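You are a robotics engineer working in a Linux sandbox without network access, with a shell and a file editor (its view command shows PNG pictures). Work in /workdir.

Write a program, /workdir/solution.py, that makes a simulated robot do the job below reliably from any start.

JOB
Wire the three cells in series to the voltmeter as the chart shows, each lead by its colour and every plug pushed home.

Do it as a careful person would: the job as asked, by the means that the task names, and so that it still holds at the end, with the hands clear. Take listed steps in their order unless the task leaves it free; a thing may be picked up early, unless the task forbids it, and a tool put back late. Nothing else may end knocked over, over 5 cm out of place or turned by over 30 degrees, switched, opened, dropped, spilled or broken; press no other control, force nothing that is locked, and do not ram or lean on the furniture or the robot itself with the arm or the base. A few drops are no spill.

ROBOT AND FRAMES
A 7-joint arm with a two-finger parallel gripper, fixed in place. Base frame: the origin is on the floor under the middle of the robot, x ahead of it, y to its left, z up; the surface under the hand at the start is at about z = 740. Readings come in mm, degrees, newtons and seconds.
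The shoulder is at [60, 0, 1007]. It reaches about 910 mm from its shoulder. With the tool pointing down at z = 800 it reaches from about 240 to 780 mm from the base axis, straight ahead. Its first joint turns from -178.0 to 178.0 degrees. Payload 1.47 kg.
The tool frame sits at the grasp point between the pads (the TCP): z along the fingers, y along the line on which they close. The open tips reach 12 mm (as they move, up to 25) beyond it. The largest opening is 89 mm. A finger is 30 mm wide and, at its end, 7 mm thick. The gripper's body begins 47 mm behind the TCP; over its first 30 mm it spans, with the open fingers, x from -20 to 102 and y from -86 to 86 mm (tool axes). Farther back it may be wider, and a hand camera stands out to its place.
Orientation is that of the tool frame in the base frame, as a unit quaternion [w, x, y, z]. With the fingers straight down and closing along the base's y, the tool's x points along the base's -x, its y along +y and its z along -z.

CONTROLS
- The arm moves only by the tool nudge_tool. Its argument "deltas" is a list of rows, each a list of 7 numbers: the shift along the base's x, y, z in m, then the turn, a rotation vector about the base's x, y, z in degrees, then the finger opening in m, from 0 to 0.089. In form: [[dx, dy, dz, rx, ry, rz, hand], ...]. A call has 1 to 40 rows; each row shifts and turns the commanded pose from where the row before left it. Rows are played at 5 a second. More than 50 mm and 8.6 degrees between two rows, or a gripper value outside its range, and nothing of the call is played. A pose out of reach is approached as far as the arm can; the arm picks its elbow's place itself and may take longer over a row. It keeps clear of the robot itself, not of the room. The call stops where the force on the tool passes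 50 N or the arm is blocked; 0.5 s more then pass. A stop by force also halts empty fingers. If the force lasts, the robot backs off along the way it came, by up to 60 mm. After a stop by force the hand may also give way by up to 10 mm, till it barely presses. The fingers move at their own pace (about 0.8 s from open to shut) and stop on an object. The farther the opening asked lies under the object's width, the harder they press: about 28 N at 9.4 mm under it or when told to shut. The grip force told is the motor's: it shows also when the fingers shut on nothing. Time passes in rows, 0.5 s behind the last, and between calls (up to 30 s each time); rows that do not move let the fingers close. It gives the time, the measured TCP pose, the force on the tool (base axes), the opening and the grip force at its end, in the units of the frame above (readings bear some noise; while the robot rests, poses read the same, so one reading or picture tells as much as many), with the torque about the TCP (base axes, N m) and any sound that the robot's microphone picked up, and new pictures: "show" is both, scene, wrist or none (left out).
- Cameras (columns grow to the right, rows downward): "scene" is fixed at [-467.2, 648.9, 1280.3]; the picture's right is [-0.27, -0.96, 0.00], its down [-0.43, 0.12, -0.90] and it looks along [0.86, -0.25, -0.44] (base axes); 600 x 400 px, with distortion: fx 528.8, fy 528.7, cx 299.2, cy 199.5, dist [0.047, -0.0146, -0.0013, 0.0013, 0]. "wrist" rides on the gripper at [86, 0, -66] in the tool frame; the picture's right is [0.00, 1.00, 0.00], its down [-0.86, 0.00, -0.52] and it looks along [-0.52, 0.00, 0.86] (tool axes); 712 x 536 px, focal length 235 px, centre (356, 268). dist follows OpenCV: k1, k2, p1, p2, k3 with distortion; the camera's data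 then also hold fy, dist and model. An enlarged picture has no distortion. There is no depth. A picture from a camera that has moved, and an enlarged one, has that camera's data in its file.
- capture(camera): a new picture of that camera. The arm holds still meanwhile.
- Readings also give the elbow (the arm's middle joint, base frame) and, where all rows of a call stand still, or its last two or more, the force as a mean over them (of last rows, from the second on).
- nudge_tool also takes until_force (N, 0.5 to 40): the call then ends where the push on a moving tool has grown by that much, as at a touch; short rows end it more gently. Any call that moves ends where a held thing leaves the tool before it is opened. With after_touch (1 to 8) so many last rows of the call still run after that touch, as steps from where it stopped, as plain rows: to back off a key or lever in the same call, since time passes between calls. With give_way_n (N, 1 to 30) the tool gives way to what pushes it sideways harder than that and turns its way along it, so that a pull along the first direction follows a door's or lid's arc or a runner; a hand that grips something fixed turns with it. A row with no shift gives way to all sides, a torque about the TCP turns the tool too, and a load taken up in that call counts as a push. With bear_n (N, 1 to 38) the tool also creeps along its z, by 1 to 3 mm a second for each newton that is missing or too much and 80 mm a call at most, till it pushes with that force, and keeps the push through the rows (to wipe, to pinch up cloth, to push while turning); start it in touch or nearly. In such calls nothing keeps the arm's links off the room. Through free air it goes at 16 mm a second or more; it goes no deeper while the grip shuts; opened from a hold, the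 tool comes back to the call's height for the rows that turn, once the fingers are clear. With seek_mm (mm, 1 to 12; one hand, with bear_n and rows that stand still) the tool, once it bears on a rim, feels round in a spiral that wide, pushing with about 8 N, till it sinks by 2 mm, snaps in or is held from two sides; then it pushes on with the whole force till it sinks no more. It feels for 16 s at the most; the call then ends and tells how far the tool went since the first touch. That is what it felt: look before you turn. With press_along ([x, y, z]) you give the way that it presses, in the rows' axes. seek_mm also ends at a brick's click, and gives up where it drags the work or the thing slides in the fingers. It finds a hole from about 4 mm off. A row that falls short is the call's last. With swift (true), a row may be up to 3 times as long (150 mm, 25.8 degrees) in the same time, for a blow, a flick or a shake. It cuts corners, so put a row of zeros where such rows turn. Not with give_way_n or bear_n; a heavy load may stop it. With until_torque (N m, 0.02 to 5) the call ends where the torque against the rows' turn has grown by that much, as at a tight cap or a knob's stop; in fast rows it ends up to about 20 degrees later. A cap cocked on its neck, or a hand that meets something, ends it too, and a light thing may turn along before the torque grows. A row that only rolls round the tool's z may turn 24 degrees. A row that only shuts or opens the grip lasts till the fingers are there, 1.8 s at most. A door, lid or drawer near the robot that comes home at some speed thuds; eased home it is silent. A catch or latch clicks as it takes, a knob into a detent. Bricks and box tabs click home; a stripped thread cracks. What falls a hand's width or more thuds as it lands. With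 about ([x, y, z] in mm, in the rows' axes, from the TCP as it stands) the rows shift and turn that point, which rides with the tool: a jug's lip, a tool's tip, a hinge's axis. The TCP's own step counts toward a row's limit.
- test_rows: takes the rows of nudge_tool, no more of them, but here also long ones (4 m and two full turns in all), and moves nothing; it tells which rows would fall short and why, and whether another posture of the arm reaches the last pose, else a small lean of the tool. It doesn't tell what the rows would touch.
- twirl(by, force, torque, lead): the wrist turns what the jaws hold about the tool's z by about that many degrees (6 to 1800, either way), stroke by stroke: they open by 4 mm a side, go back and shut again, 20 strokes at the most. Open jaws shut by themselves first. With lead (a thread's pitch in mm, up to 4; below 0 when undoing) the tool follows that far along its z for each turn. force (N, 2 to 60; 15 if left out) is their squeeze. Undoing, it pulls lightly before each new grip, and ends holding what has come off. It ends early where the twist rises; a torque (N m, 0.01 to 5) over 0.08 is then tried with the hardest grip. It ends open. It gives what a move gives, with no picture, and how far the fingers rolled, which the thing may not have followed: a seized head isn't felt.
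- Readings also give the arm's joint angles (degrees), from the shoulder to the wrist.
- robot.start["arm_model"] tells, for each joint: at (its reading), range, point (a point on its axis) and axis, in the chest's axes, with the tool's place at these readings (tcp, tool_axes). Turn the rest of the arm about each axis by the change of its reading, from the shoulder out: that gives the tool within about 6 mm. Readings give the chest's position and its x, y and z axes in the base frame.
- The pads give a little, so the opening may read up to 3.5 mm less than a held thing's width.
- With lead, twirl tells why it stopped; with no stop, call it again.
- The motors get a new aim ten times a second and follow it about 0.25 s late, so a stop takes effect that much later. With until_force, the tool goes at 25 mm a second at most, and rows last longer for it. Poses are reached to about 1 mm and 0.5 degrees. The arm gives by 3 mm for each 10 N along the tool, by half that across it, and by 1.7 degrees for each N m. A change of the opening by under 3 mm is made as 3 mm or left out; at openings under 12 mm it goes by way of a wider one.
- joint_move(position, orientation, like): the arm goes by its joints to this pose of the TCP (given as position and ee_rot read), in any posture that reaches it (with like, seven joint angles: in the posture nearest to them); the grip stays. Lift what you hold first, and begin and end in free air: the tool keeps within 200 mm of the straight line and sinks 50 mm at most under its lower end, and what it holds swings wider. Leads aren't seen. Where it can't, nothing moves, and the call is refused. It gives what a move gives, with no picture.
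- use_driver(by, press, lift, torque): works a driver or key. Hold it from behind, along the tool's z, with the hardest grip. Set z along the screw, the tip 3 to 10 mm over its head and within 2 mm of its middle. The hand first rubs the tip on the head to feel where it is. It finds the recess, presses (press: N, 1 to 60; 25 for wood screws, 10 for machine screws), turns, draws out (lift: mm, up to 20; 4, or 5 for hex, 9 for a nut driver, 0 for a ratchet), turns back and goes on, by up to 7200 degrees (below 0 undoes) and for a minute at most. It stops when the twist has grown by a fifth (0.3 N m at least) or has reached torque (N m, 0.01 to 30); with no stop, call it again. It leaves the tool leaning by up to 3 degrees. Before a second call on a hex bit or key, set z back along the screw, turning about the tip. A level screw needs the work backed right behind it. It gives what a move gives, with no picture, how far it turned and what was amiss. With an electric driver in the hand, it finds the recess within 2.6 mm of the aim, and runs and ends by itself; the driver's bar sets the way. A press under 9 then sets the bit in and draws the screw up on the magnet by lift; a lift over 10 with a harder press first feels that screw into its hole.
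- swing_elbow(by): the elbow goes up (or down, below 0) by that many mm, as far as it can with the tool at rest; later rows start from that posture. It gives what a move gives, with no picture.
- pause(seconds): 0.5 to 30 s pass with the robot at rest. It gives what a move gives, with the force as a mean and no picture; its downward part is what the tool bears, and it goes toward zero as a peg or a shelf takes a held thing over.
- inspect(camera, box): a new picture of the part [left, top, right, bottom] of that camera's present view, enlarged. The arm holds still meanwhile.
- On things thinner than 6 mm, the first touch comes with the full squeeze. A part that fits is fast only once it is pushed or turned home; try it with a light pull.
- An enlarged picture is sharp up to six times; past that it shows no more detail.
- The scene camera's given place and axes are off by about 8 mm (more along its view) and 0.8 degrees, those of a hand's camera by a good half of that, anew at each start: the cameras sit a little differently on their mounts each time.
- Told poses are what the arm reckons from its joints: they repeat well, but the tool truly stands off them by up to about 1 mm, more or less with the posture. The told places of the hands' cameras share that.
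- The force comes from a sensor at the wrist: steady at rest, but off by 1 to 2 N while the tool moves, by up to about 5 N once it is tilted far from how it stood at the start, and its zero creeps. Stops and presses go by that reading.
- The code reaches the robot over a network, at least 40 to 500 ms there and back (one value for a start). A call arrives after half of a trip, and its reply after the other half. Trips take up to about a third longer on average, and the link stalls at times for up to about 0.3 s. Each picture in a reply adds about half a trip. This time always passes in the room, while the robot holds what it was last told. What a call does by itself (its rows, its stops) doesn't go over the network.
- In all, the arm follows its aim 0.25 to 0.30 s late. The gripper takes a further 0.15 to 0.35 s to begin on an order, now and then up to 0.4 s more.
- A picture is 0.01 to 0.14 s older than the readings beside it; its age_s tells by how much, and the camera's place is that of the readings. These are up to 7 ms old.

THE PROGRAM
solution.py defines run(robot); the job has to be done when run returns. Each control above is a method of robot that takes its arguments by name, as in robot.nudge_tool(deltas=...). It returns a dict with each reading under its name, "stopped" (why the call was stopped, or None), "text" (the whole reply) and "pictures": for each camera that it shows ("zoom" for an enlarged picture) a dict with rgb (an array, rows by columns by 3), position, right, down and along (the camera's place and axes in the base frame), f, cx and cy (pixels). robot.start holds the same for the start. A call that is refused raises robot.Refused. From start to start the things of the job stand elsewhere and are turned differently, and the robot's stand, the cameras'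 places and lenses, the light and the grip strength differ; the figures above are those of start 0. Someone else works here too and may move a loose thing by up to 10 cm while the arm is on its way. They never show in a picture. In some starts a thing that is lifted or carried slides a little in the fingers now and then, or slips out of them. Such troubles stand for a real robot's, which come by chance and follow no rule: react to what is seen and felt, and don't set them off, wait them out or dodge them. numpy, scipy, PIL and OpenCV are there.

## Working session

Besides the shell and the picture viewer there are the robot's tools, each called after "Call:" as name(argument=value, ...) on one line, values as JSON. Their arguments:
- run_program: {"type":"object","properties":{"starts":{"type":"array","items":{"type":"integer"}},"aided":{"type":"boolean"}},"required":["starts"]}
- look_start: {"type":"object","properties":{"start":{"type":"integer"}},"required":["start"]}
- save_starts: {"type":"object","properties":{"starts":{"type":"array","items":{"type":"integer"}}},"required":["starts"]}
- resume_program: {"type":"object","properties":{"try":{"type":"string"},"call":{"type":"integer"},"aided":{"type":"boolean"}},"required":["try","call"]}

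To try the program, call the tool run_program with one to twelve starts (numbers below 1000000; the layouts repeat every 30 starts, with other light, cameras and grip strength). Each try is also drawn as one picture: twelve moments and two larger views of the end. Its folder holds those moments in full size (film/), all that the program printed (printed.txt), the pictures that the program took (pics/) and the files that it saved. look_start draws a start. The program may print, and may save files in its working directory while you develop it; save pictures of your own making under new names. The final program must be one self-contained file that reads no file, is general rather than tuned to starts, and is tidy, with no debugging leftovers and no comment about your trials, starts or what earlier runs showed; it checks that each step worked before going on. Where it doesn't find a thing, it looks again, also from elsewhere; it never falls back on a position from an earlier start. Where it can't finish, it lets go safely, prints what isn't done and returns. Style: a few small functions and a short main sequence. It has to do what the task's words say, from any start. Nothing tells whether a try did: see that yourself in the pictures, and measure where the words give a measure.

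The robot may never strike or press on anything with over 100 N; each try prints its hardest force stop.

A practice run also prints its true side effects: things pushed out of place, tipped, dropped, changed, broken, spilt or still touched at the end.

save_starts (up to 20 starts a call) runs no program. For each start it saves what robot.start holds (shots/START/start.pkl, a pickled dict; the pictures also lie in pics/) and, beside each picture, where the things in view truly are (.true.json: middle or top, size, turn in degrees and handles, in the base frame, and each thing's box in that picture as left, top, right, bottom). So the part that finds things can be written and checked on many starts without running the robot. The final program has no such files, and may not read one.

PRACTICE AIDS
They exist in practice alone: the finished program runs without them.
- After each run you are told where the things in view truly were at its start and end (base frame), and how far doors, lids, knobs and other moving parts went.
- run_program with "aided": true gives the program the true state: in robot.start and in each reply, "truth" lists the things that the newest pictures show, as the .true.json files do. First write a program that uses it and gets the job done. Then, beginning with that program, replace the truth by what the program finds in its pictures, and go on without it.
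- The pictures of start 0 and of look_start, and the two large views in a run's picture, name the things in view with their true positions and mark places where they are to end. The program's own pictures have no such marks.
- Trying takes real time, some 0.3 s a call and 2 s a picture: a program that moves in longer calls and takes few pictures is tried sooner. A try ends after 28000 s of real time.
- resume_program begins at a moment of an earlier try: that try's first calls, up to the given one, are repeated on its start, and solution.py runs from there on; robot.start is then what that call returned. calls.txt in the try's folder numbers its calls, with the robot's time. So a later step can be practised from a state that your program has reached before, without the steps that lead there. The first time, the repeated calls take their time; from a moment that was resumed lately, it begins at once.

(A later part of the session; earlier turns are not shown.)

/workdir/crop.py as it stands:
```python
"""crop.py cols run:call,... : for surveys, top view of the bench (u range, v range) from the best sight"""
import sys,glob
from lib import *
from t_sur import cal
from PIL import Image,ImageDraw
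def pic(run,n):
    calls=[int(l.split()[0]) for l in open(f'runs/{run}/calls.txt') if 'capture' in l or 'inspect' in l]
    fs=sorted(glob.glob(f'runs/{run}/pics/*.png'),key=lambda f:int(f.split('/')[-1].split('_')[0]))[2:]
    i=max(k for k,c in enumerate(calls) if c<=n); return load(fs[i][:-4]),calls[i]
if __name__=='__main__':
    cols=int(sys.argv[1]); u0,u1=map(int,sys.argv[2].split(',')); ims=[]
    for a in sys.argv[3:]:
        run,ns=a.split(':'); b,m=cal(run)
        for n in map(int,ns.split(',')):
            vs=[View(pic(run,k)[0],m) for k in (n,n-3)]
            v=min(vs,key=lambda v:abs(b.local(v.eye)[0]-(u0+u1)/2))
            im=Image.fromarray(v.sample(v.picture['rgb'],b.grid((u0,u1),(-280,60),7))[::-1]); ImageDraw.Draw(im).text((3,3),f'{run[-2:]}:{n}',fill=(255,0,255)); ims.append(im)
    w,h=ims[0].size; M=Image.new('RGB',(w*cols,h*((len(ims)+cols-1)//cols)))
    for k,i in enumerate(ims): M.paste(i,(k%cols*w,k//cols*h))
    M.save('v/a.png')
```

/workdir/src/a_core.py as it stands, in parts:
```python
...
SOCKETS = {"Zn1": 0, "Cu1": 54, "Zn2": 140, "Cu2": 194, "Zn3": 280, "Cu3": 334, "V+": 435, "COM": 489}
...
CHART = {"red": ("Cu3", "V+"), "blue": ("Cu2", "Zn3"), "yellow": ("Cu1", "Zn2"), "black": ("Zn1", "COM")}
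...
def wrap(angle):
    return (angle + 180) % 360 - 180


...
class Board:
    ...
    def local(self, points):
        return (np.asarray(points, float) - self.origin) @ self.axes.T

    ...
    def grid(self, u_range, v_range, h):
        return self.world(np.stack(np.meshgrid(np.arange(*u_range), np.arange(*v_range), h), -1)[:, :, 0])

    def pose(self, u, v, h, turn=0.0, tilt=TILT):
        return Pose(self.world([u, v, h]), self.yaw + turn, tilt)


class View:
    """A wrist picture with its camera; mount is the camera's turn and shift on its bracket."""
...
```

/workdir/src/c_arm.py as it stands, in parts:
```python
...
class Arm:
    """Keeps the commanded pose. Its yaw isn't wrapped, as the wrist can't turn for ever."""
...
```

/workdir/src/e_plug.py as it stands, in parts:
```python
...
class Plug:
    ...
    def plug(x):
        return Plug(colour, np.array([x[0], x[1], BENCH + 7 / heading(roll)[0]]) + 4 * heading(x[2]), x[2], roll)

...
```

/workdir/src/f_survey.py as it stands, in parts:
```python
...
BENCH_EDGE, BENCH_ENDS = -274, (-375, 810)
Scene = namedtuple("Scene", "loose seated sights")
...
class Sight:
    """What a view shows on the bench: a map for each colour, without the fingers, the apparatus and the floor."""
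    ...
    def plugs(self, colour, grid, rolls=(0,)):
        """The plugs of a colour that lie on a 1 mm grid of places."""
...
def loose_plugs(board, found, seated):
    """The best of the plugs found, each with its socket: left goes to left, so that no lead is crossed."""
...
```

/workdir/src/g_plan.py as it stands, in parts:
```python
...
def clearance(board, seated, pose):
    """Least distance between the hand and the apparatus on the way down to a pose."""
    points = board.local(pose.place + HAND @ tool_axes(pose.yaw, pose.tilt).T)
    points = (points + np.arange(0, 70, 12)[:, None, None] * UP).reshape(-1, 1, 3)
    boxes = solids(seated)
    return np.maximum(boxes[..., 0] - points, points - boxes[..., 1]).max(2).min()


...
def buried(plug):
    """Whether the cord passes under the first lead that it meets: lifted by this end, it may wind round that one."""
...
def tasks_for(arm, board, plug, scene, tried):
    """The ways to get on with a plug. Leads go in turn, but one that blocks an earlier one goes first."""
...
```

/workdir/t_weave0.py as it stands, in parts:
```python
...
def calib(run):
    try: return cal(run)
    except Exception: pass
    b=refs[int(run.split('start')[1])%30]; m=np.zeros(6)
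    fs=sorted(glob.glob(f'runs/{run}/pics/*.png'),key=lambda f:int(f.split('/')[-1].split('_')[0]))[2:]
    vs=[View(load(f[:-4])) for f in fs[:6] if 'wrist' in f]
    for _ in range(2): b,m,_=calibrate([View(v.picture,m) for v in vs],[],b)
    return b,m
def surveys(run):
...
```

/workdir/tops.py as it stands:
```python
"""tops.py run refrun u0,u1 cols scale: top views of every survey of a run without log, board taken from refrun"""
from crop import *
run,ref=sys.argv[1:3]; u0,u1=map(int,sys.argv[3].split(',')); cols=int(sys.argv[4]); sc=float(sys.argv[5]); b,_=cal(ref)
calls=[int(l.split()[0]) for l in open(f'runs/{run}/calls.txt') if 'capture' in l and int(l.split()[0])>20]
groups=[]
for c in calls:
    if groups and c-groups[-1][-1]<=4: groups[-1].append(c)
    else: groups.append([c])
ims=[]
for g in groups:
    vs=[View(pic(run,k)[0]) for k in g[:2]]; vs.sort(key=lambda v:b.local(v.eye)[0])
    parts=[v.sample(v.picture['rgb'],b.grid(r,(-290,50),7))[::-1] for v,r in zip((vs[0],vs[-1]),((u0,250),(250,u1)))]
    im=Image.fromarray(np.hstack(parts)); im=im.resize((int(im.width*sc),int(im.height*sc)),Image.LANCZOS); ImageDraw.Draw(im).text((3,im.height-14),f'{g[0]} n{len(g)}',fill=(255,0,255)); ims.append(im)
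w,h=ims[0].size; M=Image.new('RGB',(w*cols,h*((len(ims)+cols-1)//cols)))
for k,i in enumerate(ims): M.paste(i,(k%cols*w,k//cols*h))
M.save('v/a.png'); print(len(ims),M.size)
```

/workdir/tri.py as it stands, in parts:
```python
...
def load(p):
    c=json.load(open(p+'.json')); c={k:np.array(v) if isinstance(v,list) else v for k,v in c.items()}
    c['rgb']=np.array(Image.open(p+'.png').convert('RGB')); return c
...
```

Call:
run_program(starts=[357,439,322,323,324,328,329,330,337,338,340,341], aided=false)

```text
start 357: the program ran to its end; ended at 736 s after 260 calls; force stops 0; side effects: none; picture: runs/049_start357/film.png
truly, at the start (base frame, mm): yellow test lead middle [437.0, 153.0, 743.0]; yellow banana plug middle [470.0, 248.0, 747.0], turned -56.0 degrees; yellow banana plug middle [538.0, 149.0, 747.0], turned -56.0 degrees; blue test lead middle [122.0, 422.0, 743.0]; blue banana plug middle [169.0, 511.0, 747.0], turned -64.0 degrees; blue banana plug middle [221.0, 403.0, 747.0], turned -64.0 degrees; red test lead middle [233.0, 336.0, 743.0]; red banana plug middle [303.0, 409.0, 747.0], turned -80.0 degrees; red banana plug middle [323.0, 290.0, 747.0], turned -80.0 degrees; black test lead middle [278.0, 432.0, 743.0]; black banana plug middle [152.0, 752.0, 747.0], turned -54.0 degrees; black banana plug middle [536.0, 215.0, 747.0], turned -54.0 degrees
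truly, at the end (base frame, mm): yellow test lead middle [251.0, 448.0, 761.0]; yellow banana plug middle [274.0, 533.0, 786.0], turned -45.0 degrees; yellow banana plug middle [335.0, 472.0, 786.0], turned -45.0 degrees; blue test lead middle [348.0, 349.0, 765.0]; blue banana plug middle [373.0, 434.0, 786.0], turned -45.0 degrees; blue banana plug middle [434.0, 373.0, 786.0], turned -45.0 degrees; red test lead middle [454.0, 244.0, 764.0]; red banana plug middle [472.0, 335.0, 786.0], turned -45.0 degrees; red banana plug middle [543.0, 263.0, 786.0], turned -45.0 degrees; black test lead middle [304.0, 361.0, 752.0]; black banana plug middle [236.0, 571.0, 786.0], turned -45.0 degrees; black banana plug middle [582.0, 225.0, 786.0], turned -45.0 degrees
All eight plugs are home.

start 439: the program ran to its end; ended at 694 s after 267 calls; force stops 0; side effects: none; picture: runs/049_start439/film.png
truly, at the start (base frame, mm): yellow test lead middle [462.0, 235.0, 743.0]; yellow banana plug middle [489.0, 332.0, 747.0], turned -52.0 degrees; yellow banana plug middle [563.0, 237.0, 747.0], turned -52.0 degrees; blue test lead middle [251.0, 369.0, 744.0]; blue banana plug middle [265.0, 469.0, 747.0], turned -42.0 degrees; blue banana plug middle [349.0, 386.0, 747.0], turned -42.0 degrees; red test lead middle [354.0, 262.0, 743.0]; red banana plug middle [402.0, 344.0, 747.0], turned -71.0 degrees; red banana plug middle [457.0, 237.0, 747.0], turned -70.0 degrees; black test lead middle [380.0, 216.0, 743.0]; black banana plug middle [245.0, 543.0, 747.0], turned -43.0 degrees; black banana plug middle [714.0, 78.0, 747.0], turned -46.0 degrees
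truly, at the end (base frame, mm): yellow test lead middle [356.0, 414.0, 762.0]; yellow banana plug middle [380.0, 497.0, 786.0], turned -45.0 degrees; yellow banana plug middle [441.0, 437.0, 786.0], turned -45.0 degrees; blue test lead middle [454.0, 314.0, 763.0]; blue banana plug middle [479.0, 398.0, 786.0], turned -45.0 degrees; blue banana plug middle [540.0, 338.0, 786.0], turned -45.0 degrees; red test lead middle [558.0, 211.0, 764.0]; red banana plug middle [578.0, 299.0, 786.0], turned -45.0 degrees; red banana plug middle [649.0, 228.0, 786.0], turned -45.0 degrees; black test lead middle [410.0, 279.0, 751.0]; black banana plug middle [342.0, 536.0, 786.0], turned -45.0 degrees; black banana plug middle [688.0, 190.0, 786.0], turned -45.0 degrees; wiring chart middle [730.0, 500.0, 873.0], turned -39.0 degrees
All eight plugs are home.

start 322: the program ran to its end; ended at 739 s after 287 calls; force stops 0; side effects: none; picture: runs/049_start322/film.png
truly, at the start (base frame, mm): yellow test lead middle [396.0, 143.0, 744.0]; yellow banana plug middle [396.0, 244.0, 747.0], turned -36.0 degrees; yellow banana plug middle [493.0, 173.0, 747.0], turned -37.0 degrees; blue test lead middle [182.0, 286.0, 743.0]; blue banana plug middle [224.0, 376.0, 747.0], turned -62.0 degrees; blue banana plug middle [282.0, 272.0, 747.0], turned -61.0 degrees; red test lead middle [313.0, 289.0, 745.0]; red banana plug middle [300.0, 385.0, 747.0], turned -31.0 degrees; red banana plug middle [402.0, 324.0, 747.0], turned -31.0 degrees; black test lead middle [337.0, 290.0, 742.0]; black banana plug middle [227.0, 628.0, 747.0], turned -50.0 degrees; black banana plug middle [650.0, 122.0, 747.0], turned -50.0 degrees
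truly, at the end (base frame, mm): yellow test lead middle [321.0, 378.0, 762.0]; yellow banana plug middle [345.0, 462.0, 786.0], turned -45.0 degrees; yellow banana plug middle [405.0, 401.0, 786.0], turned -45.0 degrees; blue test lead middle [419.0, 279.0, 764.0]; blue banana plug middle [444.0, 363.0, 786.0], turned -45.0 degrees; blue banana plug middle [504.0, 302.0, 786.0], turned -45.0 degrees; red test lead middle [528.0, 175.0, 769.0]; red banana plug middle [543.0, 264.0, 786.0], turned -45.0 degrees; red banana plug middle [614.0, 193.0, 786.0], turned -45.0 degrees; black test lead middle [363.0, 252.0, 751.0]; black banana plug middle [306.0, 500.0, 786.0], turned -45.0 degrees; black banana plug middle [652.0, 154.0, 786.0], turned -45.0 degrees
All eight plugs are home.

start 323: the program ran to its end; ended at 737 s after 274 calls; force stops 0; side effects: none; picture: runs/049_start323/film.png
truly, at the start (base frame, mm): yellow test lead middle [355.0, 192.0, 743.0]; yellow banana plug middle [365.0, 292.0, 747.0], turned -43.0 degrees; yellow banana plug middle [454.0, 211.0, 747.0], turned -43.0 degrees; blue test lead middle [196.0, 447.0, 743.0]; blue banana plug middle [224.0, 544.0, 747.0], turned -53.0 degrees; blue banana plug middle [297.0, 448.0, 747.0], turned -53.0 degrees; red test lead middle [345.0, 298.0, 743.0]; red banana plug middle [399.0, 379.0, 747.0], turned -71.0 degrees; red banana plug middle [442.0, 276.0, 747.0], turned -67.0 degrees; black test lead middle [360.0, 258.0, 742.0]; black banana plug middle [180.0, 565.0, 747.0], turned -37.0 degrees; black banana plug middle [710.0, 172.0, 747.0], turned -37.0 degrees
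truly, at the end (base frame, mm): yellow test lead middle [285.0, 414.0, 762.0]; yellow banana plug middle [309.0, 497.0, 786.0], turned -45.0 degrees; yellow banana plug middle [370.0, 437.0, 786.0], turned -45.0 degrees; blue test lead middle [385.0, 312.0, 764.0]; blue banana plug middle [408.0, 398.0, 786.0], turned -45.0 degrees; blue banana plug middle [469.0, 338.0, 786.0], turned -45.0 degrees; red test lead middle [489.0, 208.0, 765.0]; red banana plug middle [507.0, 299.0, 786.0], turned -45.0 degrees; red banana plug middle [579.0, 228.0, 786.0], turned -45.0 degrees; black test lead middle [344.0, 241.0, 751.0]; black banana plug middle [271.0, 536.0, 786.0], turned -45.0 degrees; black banana plug middle [617.0, 190.0, 786.0], turned -45.0 degrees; wiring chart middle [624.0, 511.0, 873.0], turned -45.0 degrees
All eight plugs are home.

start 324: the program ran to its end; ended at 679 s after 271 calls; force stops 0; side effects: none; picture: runs/049_start324/film.png
truly, at the start (base frame, mm): yellow test lead middle [623.0, 137.0, 743.0]; yellow banana plug middle [612.0, 237.0, 747.0], turned -30.0 degrees; yellow banana plug middle [716.0, 178.0, 747.0], turned -30.0 degrees; blue test lead middle [224.0, 495.0, 743.0]; blue banana plug middle [257.0, 590.0, 747.0], turned -56.0 degrees; blue banana plug middle [325.0, 491.0, 747.0], turned -56.0 degrees; red test lead middle [442.0, 249.0, 743.0]; red banana plug middle [453.0, 349.0, 747.0], turned -43.0 degrees; red banana plug middle [541.0, 267.0, 747.0], turned -43.0 degrees; black test lead middle [435.0, 201.0, 742.0]; black banana plug middle [253.0, 507.0, 747.0], turned -37.0 degrees; black banana plug middle [778.0, 108.0, 747.0], turned -37.0 degrees
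truly, at the end (base frame, mm): yellow test lead middle [322.0, 447.0, 763.0]; yellow banana plug middle [345.0, 533.0, 786.0], turned -45.0 degrees; yellow banana plug middle [406.0, 472.0, 786.0], turned -45.0 degrees; blue test lead middle [421.0, 348.0, 762.0]; blue banana plug middle [444.0, 434.0, 786.0], turned -45.0 degrees; blue banana plug middle [505.0, 373.0, 786.0], turned -45.0 degrees; red test lead middle [523.0, 246.0, 763.0]; red banana plug middle [543.0, 335.0, 786.0], turned -45.0 degrees; red banana plug middle [614.0, 263.0, 786.0], turned -45.0 degrees; black test lead middle [403.0, 263.0, 751.0]; black banana plug middle [306.0, 571.0, 786.0], turned -45.0 degrees; black banana plug middle [652.0, 225.0, 786.0], turned -45.0 degrees
All eight plugs are home.

start 328: the program ran to its end; ended at 807 s after 307 calls; force stops 0; side effects: none; picture: runs/049_start328/film.png
truly, at the start (base frame, mm): yellow test lead middle [487.0, 95.0, 745.0]; yellow banana plug middle [489.0, 196.0, 747.0], turned -38.0 degrees; yellow banana plug middle [584.0, 121.0, 747.0], turned -38.0 degrees; blue test lead middle [232.0, 324.0, 746.0]; blue banana plug middle [242.0, 423.0, 747.0], turned -42.0 degrees; blue banana plug middle [331.0, 344.0, 747.0], turned -42.0 degrees; red test lead middle [488.0, 190.0, 743.0]; red banana plug middle [484.0, 291.0, 747.0], turned -34.0 degrees; red banana plug middle [583.0, 224.0, 747.0], turned -34.0 degrees; black test lead middle [313.0, 280.0, 742.0]; black banana plug middle [145.0, 594.0, 747.0], turned -40.0 degrees; black banana plug middle [653.0, 173.0, 747.0], turned -40.0 degrees
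truly, at the end (base frame, mm): yellow test lead middle [357.0, 413.0, 762.0]; yellow banana plug middle [380.0, 498.0, 786.0], turned -45.0 degrees; yellow banana plug middle [441.0, 436.0, 786.0], turned -45.0 degrees; blue test lead middle [455.0, 312.0, 765.0]; blue banana plug middle [479.0, 398.0, 786.0], turned -45.0 degrees; blue banana plug middle [540.0, 337.0, 786.0], turned -45.0 degrees; red test lead middle [558.0, 211.0, 764.0]; red banana plug middle [578.0, 299.0, 786.0], turned -45.0 degrees; red banana plug middle [649.0, 228.0, 786.0], turned -45.0 degrees; black test lead middle [364.0, 234.0, 748.0]; black banana plug middle [342.0, 536.0, 786.0], turned -45.0 degrees; black banana plug middle [688.0, 190.0, 786.0], turned -45.0 degrees; wiring chart middle [717.0, 511.0, 873.0], turned -54.0 degrees
All eight plugs are home.

start 329: the program ran to its end; ended at 786 s after 283 calls; force stops 0; side effects: none; picture: runs/049_start329/film.png
truly, at the start (base frame, mm): yellow test lead middle [425.0, 196.0, 743.0]; yellow banana plug middle [440.0, 296.0, 747.0], turned -45.0 degrees; yellow banana plug middle [525.0, 211.0, 747.0], turned -45.0 degrees; blue test lead middle [161.0, 475.0, 743.0]; blue banana plug middle [175.0, 574.0, 747.0], turned -45.0 degrees; blue banana plug middle [260.0, 489.0, 747.0], turned -45.0 degrees; red test lead middle [264.0, 297.0, 746.0]; red banana plug middle [284.0, 392.0, 747.0], turned -50.0 degrees; red banana plug middle [364.0, 311.0, 747.0], turned -47.0 degrees; black test lead middle [290.0, 284.0, 742.0]; black banana plug middle [167.0, 618.0, 747.0], turned -48.0 degrees; black banana plug middle [612.0, 130.0, 747.0], turned -48.0 degrees
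truly, at the end (base frame, mm): yellow test lead middle [251.0, 448.0, 762.0]; yellow banana plug middle [274.0, 533.0, 786.0], turned -45.0 degrees; yellow banana plug middle [335.0, 472.0, 786.0], turned -45.0 degrees; blue test lead middle [347.0, 349.0, 766.0]; blue banana plug middle [373.0, 434.0, 786.0], turned -45.0 degrees; blue banana plug middle [434.0, 373.0, 786.0], turned -45.0 degrees; red test lead middle [452.0, 246.0, 764.0]; red banana plug middle [472.0, 335.0, 786.0], turned -45.0 degrees; red banana plug middle [543.0, 263.0, 786.0], turned -45.0 degrees; black test lead middle [293.0, 278.0, 751.0]; black banana plug middle [582.0, 225.0, 786.0], turned -45.0 degrees
All eight plugs are home.

start 330: the program ran to its end; ended at 833 s after 299 calls; force stops 0; side effects: none; picture: runs/049_start330/film.png
truly, at the start (base frame, mm): yellow test lead middle [314.0, 209.0, 743.0]; yellow banana plug middle [346.0, 304.0, 747.0], turned -55.0 degrees; yellow banana plug middle [414.0, 205.0, 747.0], turned -55.0 degrees; blue test lead middle [273.0, 392.0, 743.0]; blue banana plug middle [245.0, 488.0, 747.0], turned -20.0 degrees; blue banana plug middle [357.0, 446.0, 747.0], turned -20.0 degrees; red test lead middle [381.0, 344.0, 743.0]; red banana plug middle [414.0, 438.0, 747.0], turned -56.0 degrees; red banana plug middle [482.0, 339.0, 747.0], turned -56.0 degrees; black test lead middle [300.0, 319.0, 742.0]; black banana plug middle [188.0, 657.0, 747.0], turned -50.0 degrees; black banana plug middle [616.0, 154.0, 747.0], turned -50.0 degrees
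truly, at the end (base frame, mm): yellow test lead middle [253.0, 518.0, 761.0]; yellow banana plug middle [274.0, 604.0, 786.0], turned -46.0 degrees; yellow banana plug middle [335.0, 543.0, 786.0], turned -45.0 degrees; blue test lead middle [348.0, 420.0, 765.0]; blue banana plug middle [373.0, 505.0, 786.0], turned -45.0 degrees; blue banana plug middle [434.0, 444.0, 786.0], turned -45.0 degrees; red test lead middle [453.0, 314.0, 766.0]; red banana plug middle [472.0, 405.0, 786.0], turned -45.0 degrees; red banana plug middle [543.0, 334.0, 786.0], turned -45.0 degrees; black test lead middle [293.0, 332.0, 751.0]; black banana plug middle [581.0, 296.0, 786.0], turned -45.0 degrees
All eight plugs are home.

start 337: the program ran to its end; ended at 732 s after 258 calls; force stops 0; side effects: none; picture: runs/049_start337/film.png
truly, at the start (base frame, mm): yellow test lead middle [447.0, 179.0, 743.0]; yellow banana plug middle [411.0, 274.0, 747.0], turned -17.0 degrees; yellow banana plug middle [526.0, 240.0, 747.0], turned -15.0 degrees; blue test lead middle [241.0, 532.0, 743.0]; blue banana plug middle [268.0, 629.0, 747.0], turned -53.0 degrees; blue banana plug middle [341.0, 534.0, 747.0], turned -53.0 degrees; red test lead middle [390.0, 378.0, 743.0]; red banana plug middle [448.0, 460.0, 747.0], turned -72.0 degrees; red banana plug middle [486.0, 346.0, 747.0], turned -72.0 degrees; black test lead middle [321.0, 306.0, 736.0]; black banana plug middle [231.0, 658.0, 747.0], turned -52.0 degrees; black banana plug middle [633.0, 135.0, 747.0], turned -56.0 degrees
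truly, at the end (base frame, mm): yellow test lead middle [321.0, 520.0, 762.0]; yellow banana plug middle [344.0, 603.0, 786.0], turned -45.0 degrees; yellow banana plug middle [405.0, 543.0, 786.0], turned -45.0 degrees; blue test lead middle [418.0, 420.0, 765.0]; blue banana plug middle [444.0, 504.0, 786.0], turned -45.0 degrees; blue banana plug middle [504.0, 444.0, 786.0], turned -45.0 degrees; red test lead middle [524.0, 315.0, 765.0]; red banana plug middle [543.0, 406.0, 786.0], turned -45.0 degrees; red banana plug middle [614.0, 334.0, 786.0], turned -45.0 degrees; black test lead middle [338.0, 330.0, 747.0]; black banana plug middle [306.0, 642.0, 786.0], turned -45.0 degrees; black banana plug middle [652.0, 296.0, 786.0], turned -45.0 degrees
All eight plugs are home.

start 338: the program ran to its end; ended at 1247 s after 487 calls; force stops 0; side effects: none; picture: runs/049_start338/film.png
truly, at the start (base frame, mm): yellow test lead middle [510.0, 69.0, 743.0]; yellow banana plug middle [479.0, 165.0, 747.0], turned -18.0 degrees; yellow banana plug middle [593.0, 127.0, 747.0], turned -18.0 degrees; blue test lead middle [192.0, 334.0, 743.0]; blue banana plug middle [230.0, 427.0, 747.0], turned -58.0 degrees; blue banana plug middle [293.0, 325.0, 747.0], turned -58.0 degrees; red test lead middle [275.0, 312.0, 743.0]; red banana plug middle [340.0, 388.0, 747.0], turned -77.0 degrees; red banana plug middle [367.0, 271.0, 747.0], turned -77.0 degrees; black test lead middle [492.0, 229.0, 743.0]; black banana plug middle [281.0, 490.0, 747.0], turned -41.0 degrees; black banana plug middle [780.0, 59.0, 747.0], turned -41.0 degrees
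truly, at the end (base frame, mm): yellow test lead middle [324.0, 375.0, 762.0]; yellow banana plug middle [345.0, 462.0, 786.0], turned -46.0 degrees; yellow banana plug middle [406.0, 401.0, 786.0], turned -45.0 degrees; blue test lead middle [413.0, 290.0, 762.0]; blue banana plug middle [444.0, 363.0, 786.0], turned -45.0 degrees; blue banana plug middle [505.0, 302.0, 786.0], turned -15.0 degrees; red test lead middle [524.0, 176.0, 763.0]; red banana plug middle [543.0, 264.0, 786.0], turned -45.0 degrees; red banana plug middle [614.0, 193.0, 786.0], turned -45.0 degrees; black test lead middle [420.0, 336.0, 776.0]; black banana plug middle [306.0, 500.0, 786.0], turned -45.0 degrees; black banana plug middle [613.0, 144.0, 748.0], turned -49.0 degrees; wiring chart middle [656.0, 476.0, 873.0], turned -44.0 degrees
Not done: no plug is home in COM.

start 340: the program ran to its end; ended at 691 s after 257 calls; force stops 0; side effects: none; picture: runs/049_start340/film.png
truly, at the start (base frame, mm): yellow test lead middle [400.0, 199.0, 743.0]; yellow banana plug middle [462.0, 278.0, 747.0], turned -75.0 degrees; yellow banana plug middle [494.0, 162.0, 747.0], turned -75.0 degrees; blue test lead middle [262.0, 369.0, 744.0]; blue banana plug middle [271.0, 469.0, 747.0], turned -42.0 degrees; blue banana plug middle [360.0, 388.0, 747.0], turned -42.0 degrees; red test lead middle [274.0, 320.0, 743.0]; red banana plug middle [316.0, 411.0, 747.0], turned -61.0 degrees; red banana plug middle [375.0, 306.0, 747.0], turned -61.0 degrees; black test lead middle [251.0, 290.0, 742.0]; black banana plug middle [92.0, 608.0, 747.0], turned -41.0 degrees; black banana plug middle [587.0, 171.0, 747.0], turned -41.0 degrees
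truly, at the end (base frame, mm): yellow test lead middle [250.0, 449.0, 762.0]; yellow banana plug middle [335.0, 472.0, 786.0], turned -45.0 degrees; blue test lead middle [348.0, 348.0, 765.0]; blue banana plug middle [373.0, 434.0, 786.0], turned -45.0 degrees; blue banana plug middle [434.0, 373.0, 786.0], turned -45.0 degrees; red test lead middle [453.0, 246.0, 763.0]; red banana plug middle [472.0, 335.0, 786.0], turned -45.0 degrees; red banana plug middle [543.0, 263.0, 786.0], turned -45.0 degrees; black test lead middle [270.0, 283.0, 751.0]; black banana plug middle [582.0, 225.0, 786.0], turned -45.0 degrees
All eight plugs are home.

start 341: the program ran to its end; ended at 830 s after 313 calls; force stops 0; side effects: none; picture: runs/049_start341/film.png
truly, at the start (base frame, mm): yellow test lead middle [621.0, 158.0, 743.0]; yellow banana plug middle [640.0, 257.0, 747.0], turned -48.0 degrees; yellow banana plug middle [721.0, 168.0, 747.0], turned -48.0 degrees; blue test lead middle [267.0, 442.0, 743.0]; blue banana plug middle [305.0, 535.0, 747.0], turned -59.0 degrees; blue banana plug middle [368.0, 433.0, 747.0], turned -59.0 degrees; red test lead middle [389.0, 414.0, 743.0]; red banana plug middle [411.0, 512.0, 747.0], turned -49.0 degrees; red banana plug middle [489.0, 421.0, 747.0], turned -49.0 degrees; black test lead middle [454.0, 292.0, 742.0]; black banana plug middle [352.0, 633.0, 747.0], turned -51.0 degrees; black banana plug middle [765.0, 119.0, 747.0], turned -51.0 degrees
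truly, at the end (base frame, mm): yellow test lead middle [393.0, 448.0, 762.0]; yellow banana plug middle [415.0, 533.0, 786.0], turned -45.0 degrees; yellow banana plug middle [476.0, 472.0, 786.0], turned -45.0 degrees; blue test lead middle [489.0, 348.0, 766.0]; blue banana plug middle [514.0, 434.0, 786.0], turned -45.0 degrees; blue banana plug middle [575.0, 373.0, 786.0], turned -45.0 degrees; red test lead middle [594.0, 247.0, 762.0]; red banana plug middle [613.0, 335.0, 786.0], turned -45.0 degrees; red banana plug middle [685.0, 263.0, 786.0], turned -45.0 degrees; black test lead middle [435.0, 278.0, 750.0]; black banana plug middle [377.0, 571.0, 786.0], turned -45.0 degrees; black banana plug middle [723.0, 225.0, 786.0], turned -45.0 degrees
All eight plugs are home.
```

View /workdir/runs/049_start338/film.png

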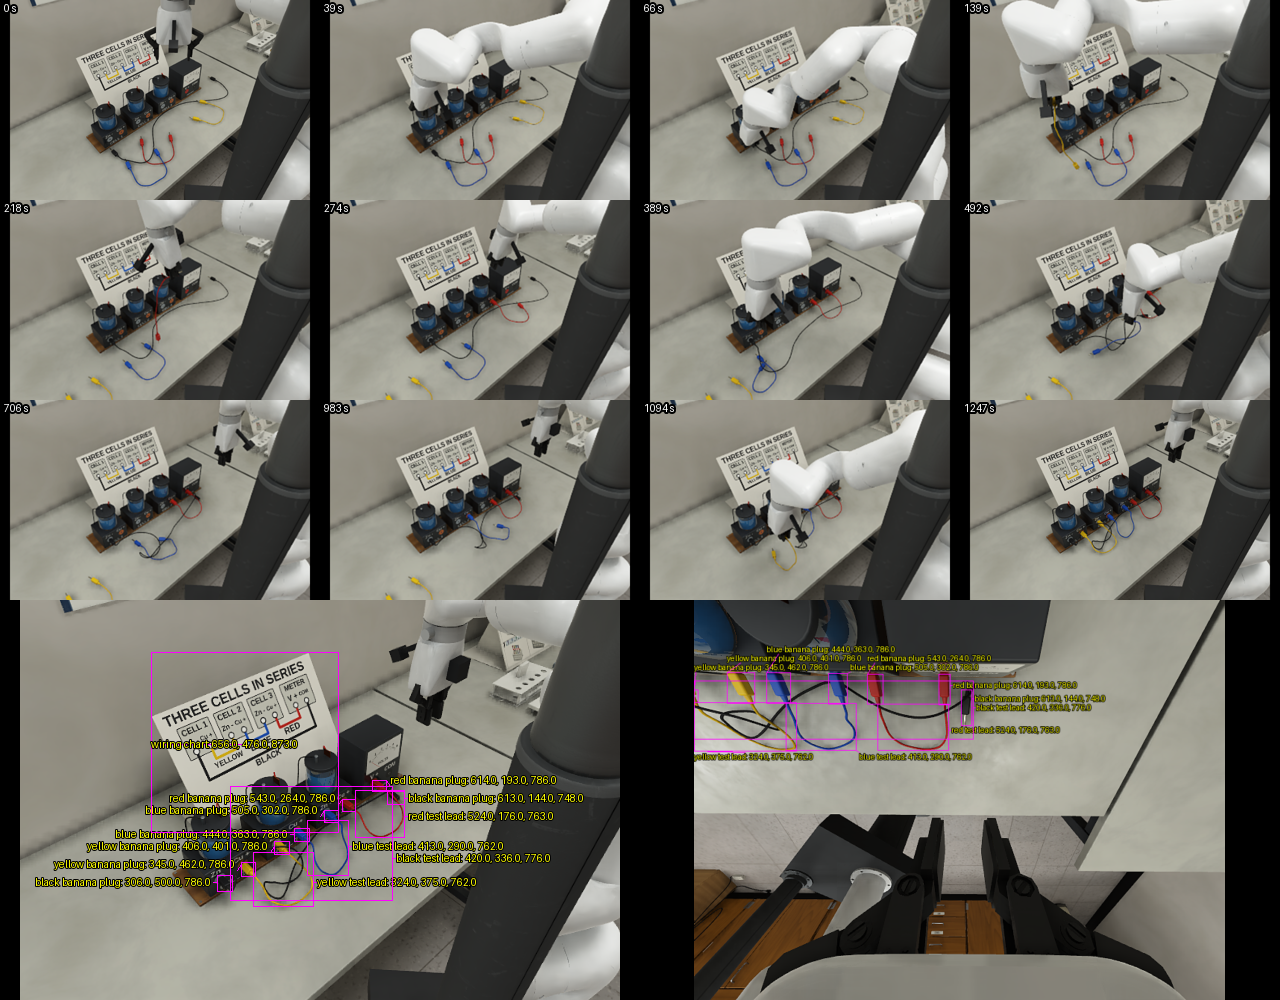

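```bash
cd /workdir; ls runs | grep -E "start(8|38|68|98|128|158|188|218|248|278|308|338)$"; python3 tops.py 049_start338 036_start188 -200,760 3 0.5 || python3 tops.py 049_start338 033_start188 -200,760 3 0.5
```

```text
013_start8
020_start38
021_start38
022_start38
023_start68
028_start98
033_start188
038_start308
049_start338
18 (1440, 1020)Traceback (most recent call last):
  File "/workdir/tops.py", line 3, in <module>
    run,ref=sys.argv[1:3]; u0,u1=map(int,sys.argv[3].split(',')); cols=int(sys.argv[4]); sc=float(sys.argv[5]); b,_=cal(ref)
                                                                                                                    ~~~^^^^^
  File "/workdir/t_sur.py", line 4, in cal
    l=[l for l in open(f'runs/{run}/log.txt') if ' cal ' in l][-1]
                  ~~~~^^^^^^^^^^^^^^^^^^^^^^^
FileNotFoundError: [Errno 2] No such file or directory: 'runs/036_start188/log.txt'
```

View /workdir/v/a.png

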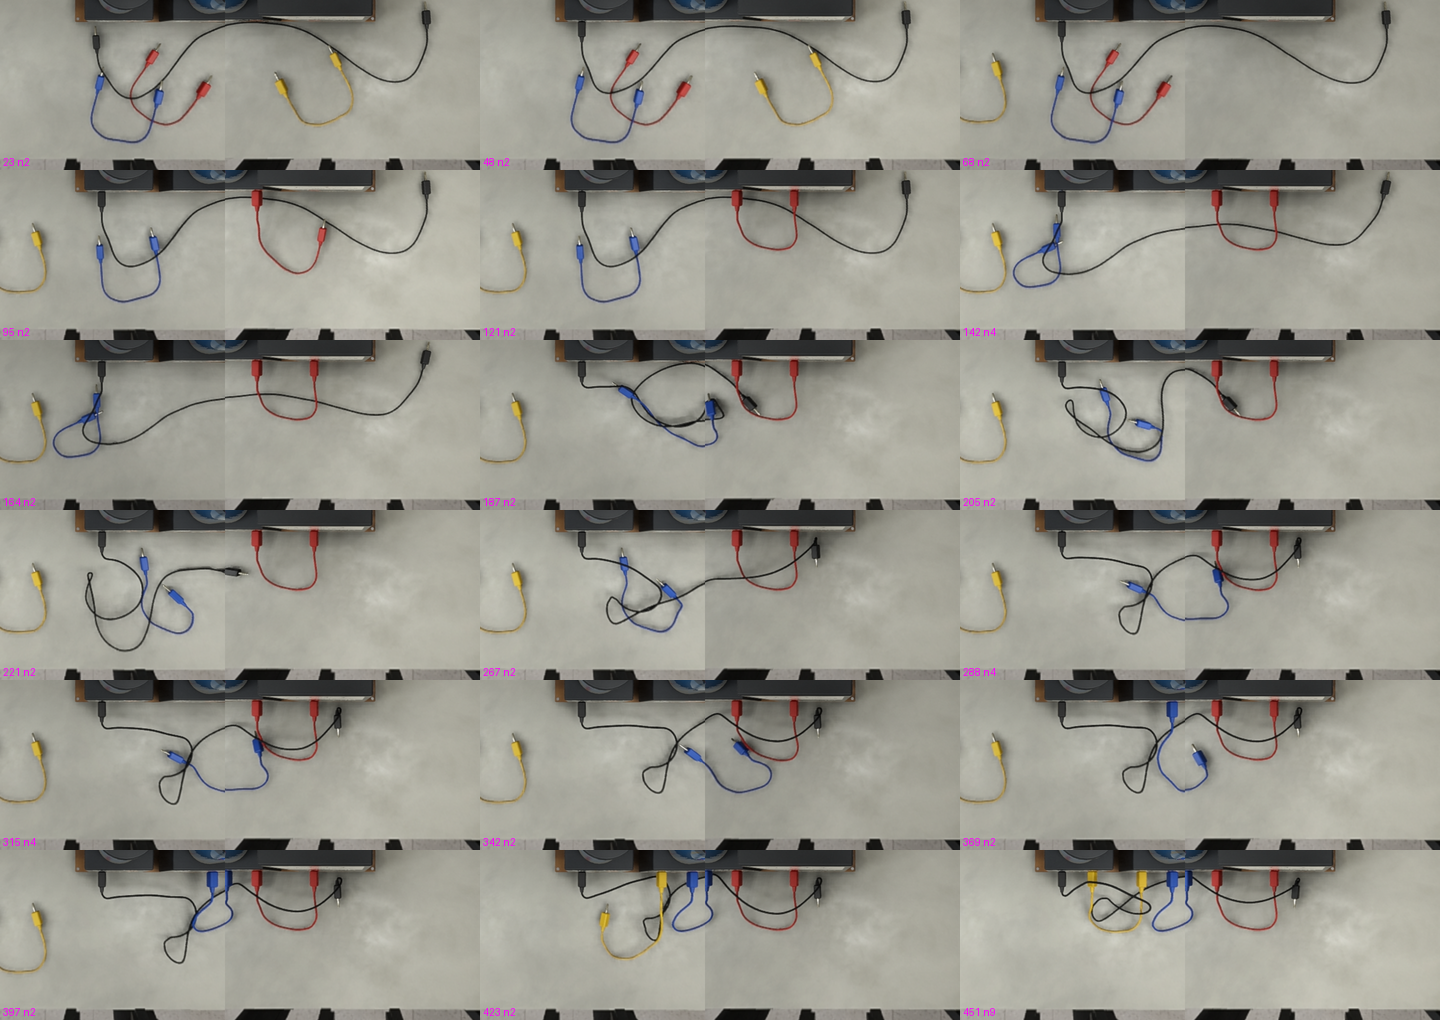

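```bash
cd /workdir && awk '{printf "%s:%s%s ", $1, int($2), substr($4,1,1)}' runs/049_start338/calls.txt | cut -c700-4600; cat zs.py; cat > t_plan.py <<'E'
"""t_plan.py run call -unseated|seated : offline plan from the survey that begins at the call"""
from t_weave0 import *
class R: pass
def scene(run,n,seated,count=9):
    st=int(run.split('start')[1]); b,m=calib(run)
    r=R(); r.start=pickle.load(open(f'shots/{st%30}/start.pkl','rb')); a=Arm(r); found=[];sights=[]
    g=[g for g in surveys(run) if g[0][0]==n][0]
    for c,f in g[:count]:
        v=View(load(f[:-4]),m); s=Sight(v,b,seated); u=int(b.local(v.eye)[0]); sights.append(s)
        new=[p for k in CHART for p in s.plugs(k,b.grid(np.clip([u-300,u+300],*BENCH_ENDS),(BENCH_EDGE,170),7))]
        print(c,u,[(p.colour[:3],*b.local(p.middle)[:2].round().astype(int).tolist(),round(wrap(p.yaw-b.yaw)),round(float(p.fit),2)) for p in new])
        found+=new
    return a,b,Scene(loose_plugs(b,found,seated),seated,sights)
if __name__=='__main__':
    run,n=sys.argv[1],int(sys.argv[2]); seated=set(sys.argv[3].split(',')) if len(sys.argv)>3 else set()
    if sys.argv[3:4] and sys.argv[3][0]=='-': seated=set(SOCKETS)-set(sys.argv[3][1:].split(','))
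    a,b,sc=scene(run,n,seated)
    print([(p.socket,*b.local(p.middle)[:2].round().astype(int).tolist(),round(wrap(p.yaw-b.yaw)),buried(p)) for p in sc.loose])
    T=sorted([x for p in sc.loose for x in tasks_for(a,b,p,sc,[])],key=lambda t:t.cost)
    for x in T[:8]:
        g=x.grip; a.pose=g.pose
        print(g.plug.socket,round(x.cost,1),'g',round(g.cost,1),'side',x.side,'cord',g.cord,'flip',g.flip,b.local(g.pose.place).round(),round(g.pose.yaw-b.yaw),'room',round(clearance(b,seated,g.pose),1))
E
python3 t_plan.py 049_start338 451 -COM; python3 t_plan.py 049_start338 121 Zn1,Cu3,V+;  python3 t_plan.py 049_start338 221 Zn1,Cu3,V+
```

```text
:284p 98:284c 99:289j 100:292n 101:293p 102:293i 103:295n 104:298n 105:299n 106:301n 107:304n 108:305n 109:307p 110:307i 111:311n 112:312p 113:312i 114:313n 115:316n 116:319n 117:320n 118:329n 119:333j 120:335p 121:335c 122:337j 123:338p 124:338c 125:343j 126:345n 127:347p 128:347i 129:349n 130:356j 131:359n 132:363n 133:365n 134:367n 135:368n 136:375n 137:376n 138:378n 139:389n 140:393j 141:394p 142:394c 143:396j 144:398p 145:398c 146:399j 147:400p 148:401c 149:403j 150:404p 151:404c 152:407j 153:409n 154:411p 155:411i 156:413n 157:415j 158:417n 159:418p 160:418i 161:427n 162:430j 163:431p 164:431c 165:434j 166:435p 167:435c 168:439j 169:441n 170:442p 171:443i 172:445n 173:447n 174:449n 175:466n 176:477n 177:491n 178:497n 179:498p 180:498i 181:502n 182:505n 183:506n 184:517n 185:521j 186:522p 187:523c 188:525j 189:526p 190:527c 191:530j 192:533n 193:534p 194:534i 195:536n 196:539n 197:541n 198:554n 199:565n 200:569n 201:570n 202:581n 203:583j 204:585p 205:585c 206:588j 207:589p 208:589c 209:595j 210:597n 211:599n 212:602n 213:603n 214:605n 215:612n 216:614n 217:615n 218:626n 219:630j 220:631p 221:631c 222:634j 223:635p 224:635c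 225:640j 226:642n 227:643p 228:643i 229:646n 230:647j 231:650n 232:651p 233:651i 234:653n 235:656n 236:657n 237:665n 238:674n 239:675p 240:676i 241:679n 242:681p 243:681i 244:682n 245:685n 246:687n 247:688n 248:690n 249:692n 250:696n 251:698n 252:705n 253:709j 254:710p 255:710i 256:712j 257:713p 258:713i 259:715j 260:716p 261:716i 262:718j 263:719p 264:719i 265:720j 266:721p 267:721c 268:725j 269:726p 270:726c 271:730j 272:732n 273:733p 274:734i 275:736n 276:742j 277:745n 278:747n 279:749n 280:751n 281:752n 282:762n 283:763n 284:765n 285:775n 286:779j 287:780p 288:780c 289:782j 290:783p 291:784c 292:787j 293:788p 294:789c 295:792j 296:793p 297:793c 298:797j 299:800n 300:801p 301:801i 302:804n 303:805j 304:808n 305:810n 306:812n 307:814n 308:815n 309:820n 310:821n 311:823n 312:833n 313:836j 314:837p 315:838c 316:841j 317:842p 318:842c 319:844j 320:845p 321:845c 322:848j 323:849p 324:849c 325:854j 326:856n 327:858p 328:858i 329:860n 330:862j 331:864n 332:866n 333:868n 334:870n 335:872n 336:877n 337:878n 338:880n 339:890n 340:894j 341:895p 342:895c 343:899j 344:900p 345:900c 346:905j 347:907n 348:908p 349:908i 350:911n 351:913n 352:915n 353:916n 354:933n 355:945n 356:951n 357:952p 358:952i 359:956n 360:957p 361:957i 362:958n 363:961n 364:964n 365:965n 366:974n 367:977j 368:979p 369:979c 370:982j 371:983p 372:983c 373:988j 374:990n 375:991p 376:992i 377:994n 378:996n 379:998n 380:1001n 381:1003n 382:1004p 383:1004i 384:1008n 385:1009p 386:1009i 387:1011n 388:1013n 389:1016n 390:1017n 391:1019n 392:1022n 393:1023n 394:1032n 395:1037j 396:1038p 397:1038c 398:1041j 399:1042p 400:1043c 401:1048j 402:1051n 403:1052p 404:1052i 405:1054n 406:1057n 407:1059n 408:1077n 409:1093n 410:1099n 411:1100p 412:1100i 413:1104n 414:1105p 415:1105i 416:1106n 417:1109n 418:1111n 419:1113n 420:1122n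 421:1127j 422:1128p 423:1128c 424:1131j 425:1132p 426:1132c 427:1137j 428:1139n 429:1140p 430:1141i 431:1143n 432:1145n 433:1147n 434:1150n 435:1152n 436:1153p 437:1153i 438:1157n 439:1158p 440:1158i 441:1160n 442:1162n 443:1165n 444:1167n 445:1169n 446:1171n 447:1177n 448:1186n 449:1191j 450:1192p 451:1192c 452:1195j 453:1196p 454:1196c 455:1199j 456:1200p 457:1200c 458:1203j 459:1204p 460:1205c 461:1208j 462:1209p 463:1209c 464:1212j 465:1213p 466:1214c 467:1216j 468:1217p 469:1217c 470:1221j 471:1222p 472:1222c 473:1230j 474:1231p 475:1231c 476:1236j 477:1237p 478:1237i 479:1240j 480:1241p 481:1241i 482:1242j 483:1244p 484:1244i 485:1245j 486:1246p 487:1246i 
"""zs.py cols scale run:call,call ... : montage of the pictures taken by these calls (or the last one before) -> v/a.png"""
import sys,glob
from PIL import Image,ImageDraw
cols,sc=int(sys.argv[1]),float(sys.argv[2]); ims=[]
for a in sys.argv[3:]:
    run,ns=a.split(':')
    calls=[int(l.split()[0]) for l in open(f'runs/{run}/calls.txt') if 'capture' in l or 'inspect' in l]
    fs=sorted(glob.glob(f'runs/{run}/pics/*.png'),key=lambda f:int(f.split('/')[-1].split('_')[0]))[2:]
    for n in map(int,ns.split(',')):
        i=max(k for k,c in enumerate(calls) if c<=n)
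        im=Image.open(fs[i]).convert('RGB')
        if 'zoom' in fs[i]: im=im.rotate(180)
        im=im.resize((int(712*sc),int(536*sc)),Image.LANCZOS); ImageDraw.Draw(im).text((3,3),f'{run}:{calls[i]}',fill=(255,0,255)); ims.append(im)
w,h=ims[0].size; M=Image.new('RGB',(w*cols,h*((len(ims)+cols-1)//cols)))
for k,i in enumerate(ims): M.paste(i,(k%cols*w,k//cols*h))
M.save('v/a.png')
451 -2 []
454 506 [('bla', 469, -45, 175, 0.72), ('bla', 470, -21, 1, 0.51)]
457 507 [('bla', 469, -45, 176, 0.69), ('bla', 470, -21, 0, 0.49)]
460 -1 []
463 597 [('bla', 469, -45, 177, 0.68)]
466 248 []
469 -101 []
472 403 [('bla', 469, -44, 176, 0.67), ('bla', 469, -44, 176, 0.67)]
475 103 []
[('COM', 469, -45, 175, np.False_)]
COM inf g inf side -1 cord 0 flip 0 [470. -28.  30.] 175 room -48.5
COM inf g inf side 1 cord 0 flip 0 [470. -28.  30.] 175 room -48.5
COM inf g inf side -1 cord 0 flip 180 [468. -54.  30.] -5 room 0.8
COM inf g inf side 1 cord 0 flip 180 [468. -54.  30.] -5 room 0.8
121 507 [('bla', 648, 13, 4, 0.8)]
124 -2 [('blu', 105, -98, 10, 0.72), ('blu', -2, -115, 4, 0.7), ('yel', -226, -91, -5, 0.73), ('yel', -129, -89, 18, 0.7)]
[('Cu2', -2, -115, 4, np.False_), ('Zn3', 105, -98, 10, np.False_), ('Cu1', -226, -91, -5, np.False_), ('Zn2', -129, -89, 18, np.False_), ('COM', 648, 13, 4, np.False_)]
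Zn3 1.2 g 1.0 side 1 cord 0 flip 0 [ 108. -115.   30.] 10 room 68.5
Zn3 1.2 g 1.0 side -1 cord 0 flip 0 [ 108. -115.   30.] 10 room 68.5
Cu2 2.2 g 1.7 side -1 cord 0 flip 0 [  -1. -132.   30.] 4 room 71.7
Cu2 3.3 g 1.7 side 1 cord 0 flip 0 [  -1. -132.   30.] 4 room 71.7
Zn2 12.5 g 0.3 side -1 cord 0 flip 0 [-124. -105.   30.] 18 room 58.9
Cu1 12.7 g 0.6 side -1 cord 0 flip 0 [-227. -108.   30.] -5 room 120.9
Zn2 13.4 g 0.3 side 1 cord 0 flip 0 [-124. -105.   30.] 18 room 58.9
COM 24.1 g 0.0 side 1 cord 0 flip 0 [649.  -4.  30.] 4 room 56.5
221 -1 [('blu', 85, -59, 9, 0.75), ('blu', 146, -125, 47, 0.73), ('blu', 164, -138, -120, 0.48), ('yel', -226, -91, -5, 0.73), ('yel', -129, -88, 17, 0.71), ('bla', 268, -81, -98, 0.69), ('bla', 247, -79, 91, 0.52)]
224 507 [('bla', 268, -81, -99, 0.66), ('bla', 255, -80, 88, 0.55)]
[('Cu2', 85, -59, 9, np.False_), ('Zn3', 146, -125, 47, np.False_), ('Cu1', -226, -91, -5, np.False_), ('Zn2', -129, -88, 17, np.False_), ('COM', 268, -81, -98, np.False_)]
COM -0.8 g 0.2 side 1 cord 51.5 flip 0 [219. -74.  28.] 82 room 17.9
COM -0.7 g 0.3 side 1 cord 67.5 flip 0 [203. -72.  28.] 88 room 17.7
COM -0.6 g 0.4 side -1 cord 83.5 flip 0 [183. -73.  28.] -86 room 18.4
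COM -0.5 g 0.5 side -1 cord 99.5 flip 0 [167. -74.  28.] -86 room 19.4
COM -0.4 g 0.6 side -1 cord 115.5 flip 0 [152. -79.  28.] -74 room 22.4
COM 0.5 g 2.4 side 1 cord 0 flip 180 [277. -82.  30.] 82 room 13.6
Zn3 0.6 g 0.0 side 1 cord 0 flip 0 [ 158. -137.   30.] 47 room 74.3
Cu2 0.9 g 0.5 side -1 cord 0 flip 0 [ 87. -75.  30.] 9 room 38.0
```

```bash
cd /workdir && python3 zs.py 4 0.5 049_start338:128,155,160,171,180,228,233,240,243,264,180,194
```

```text
(no output)
```

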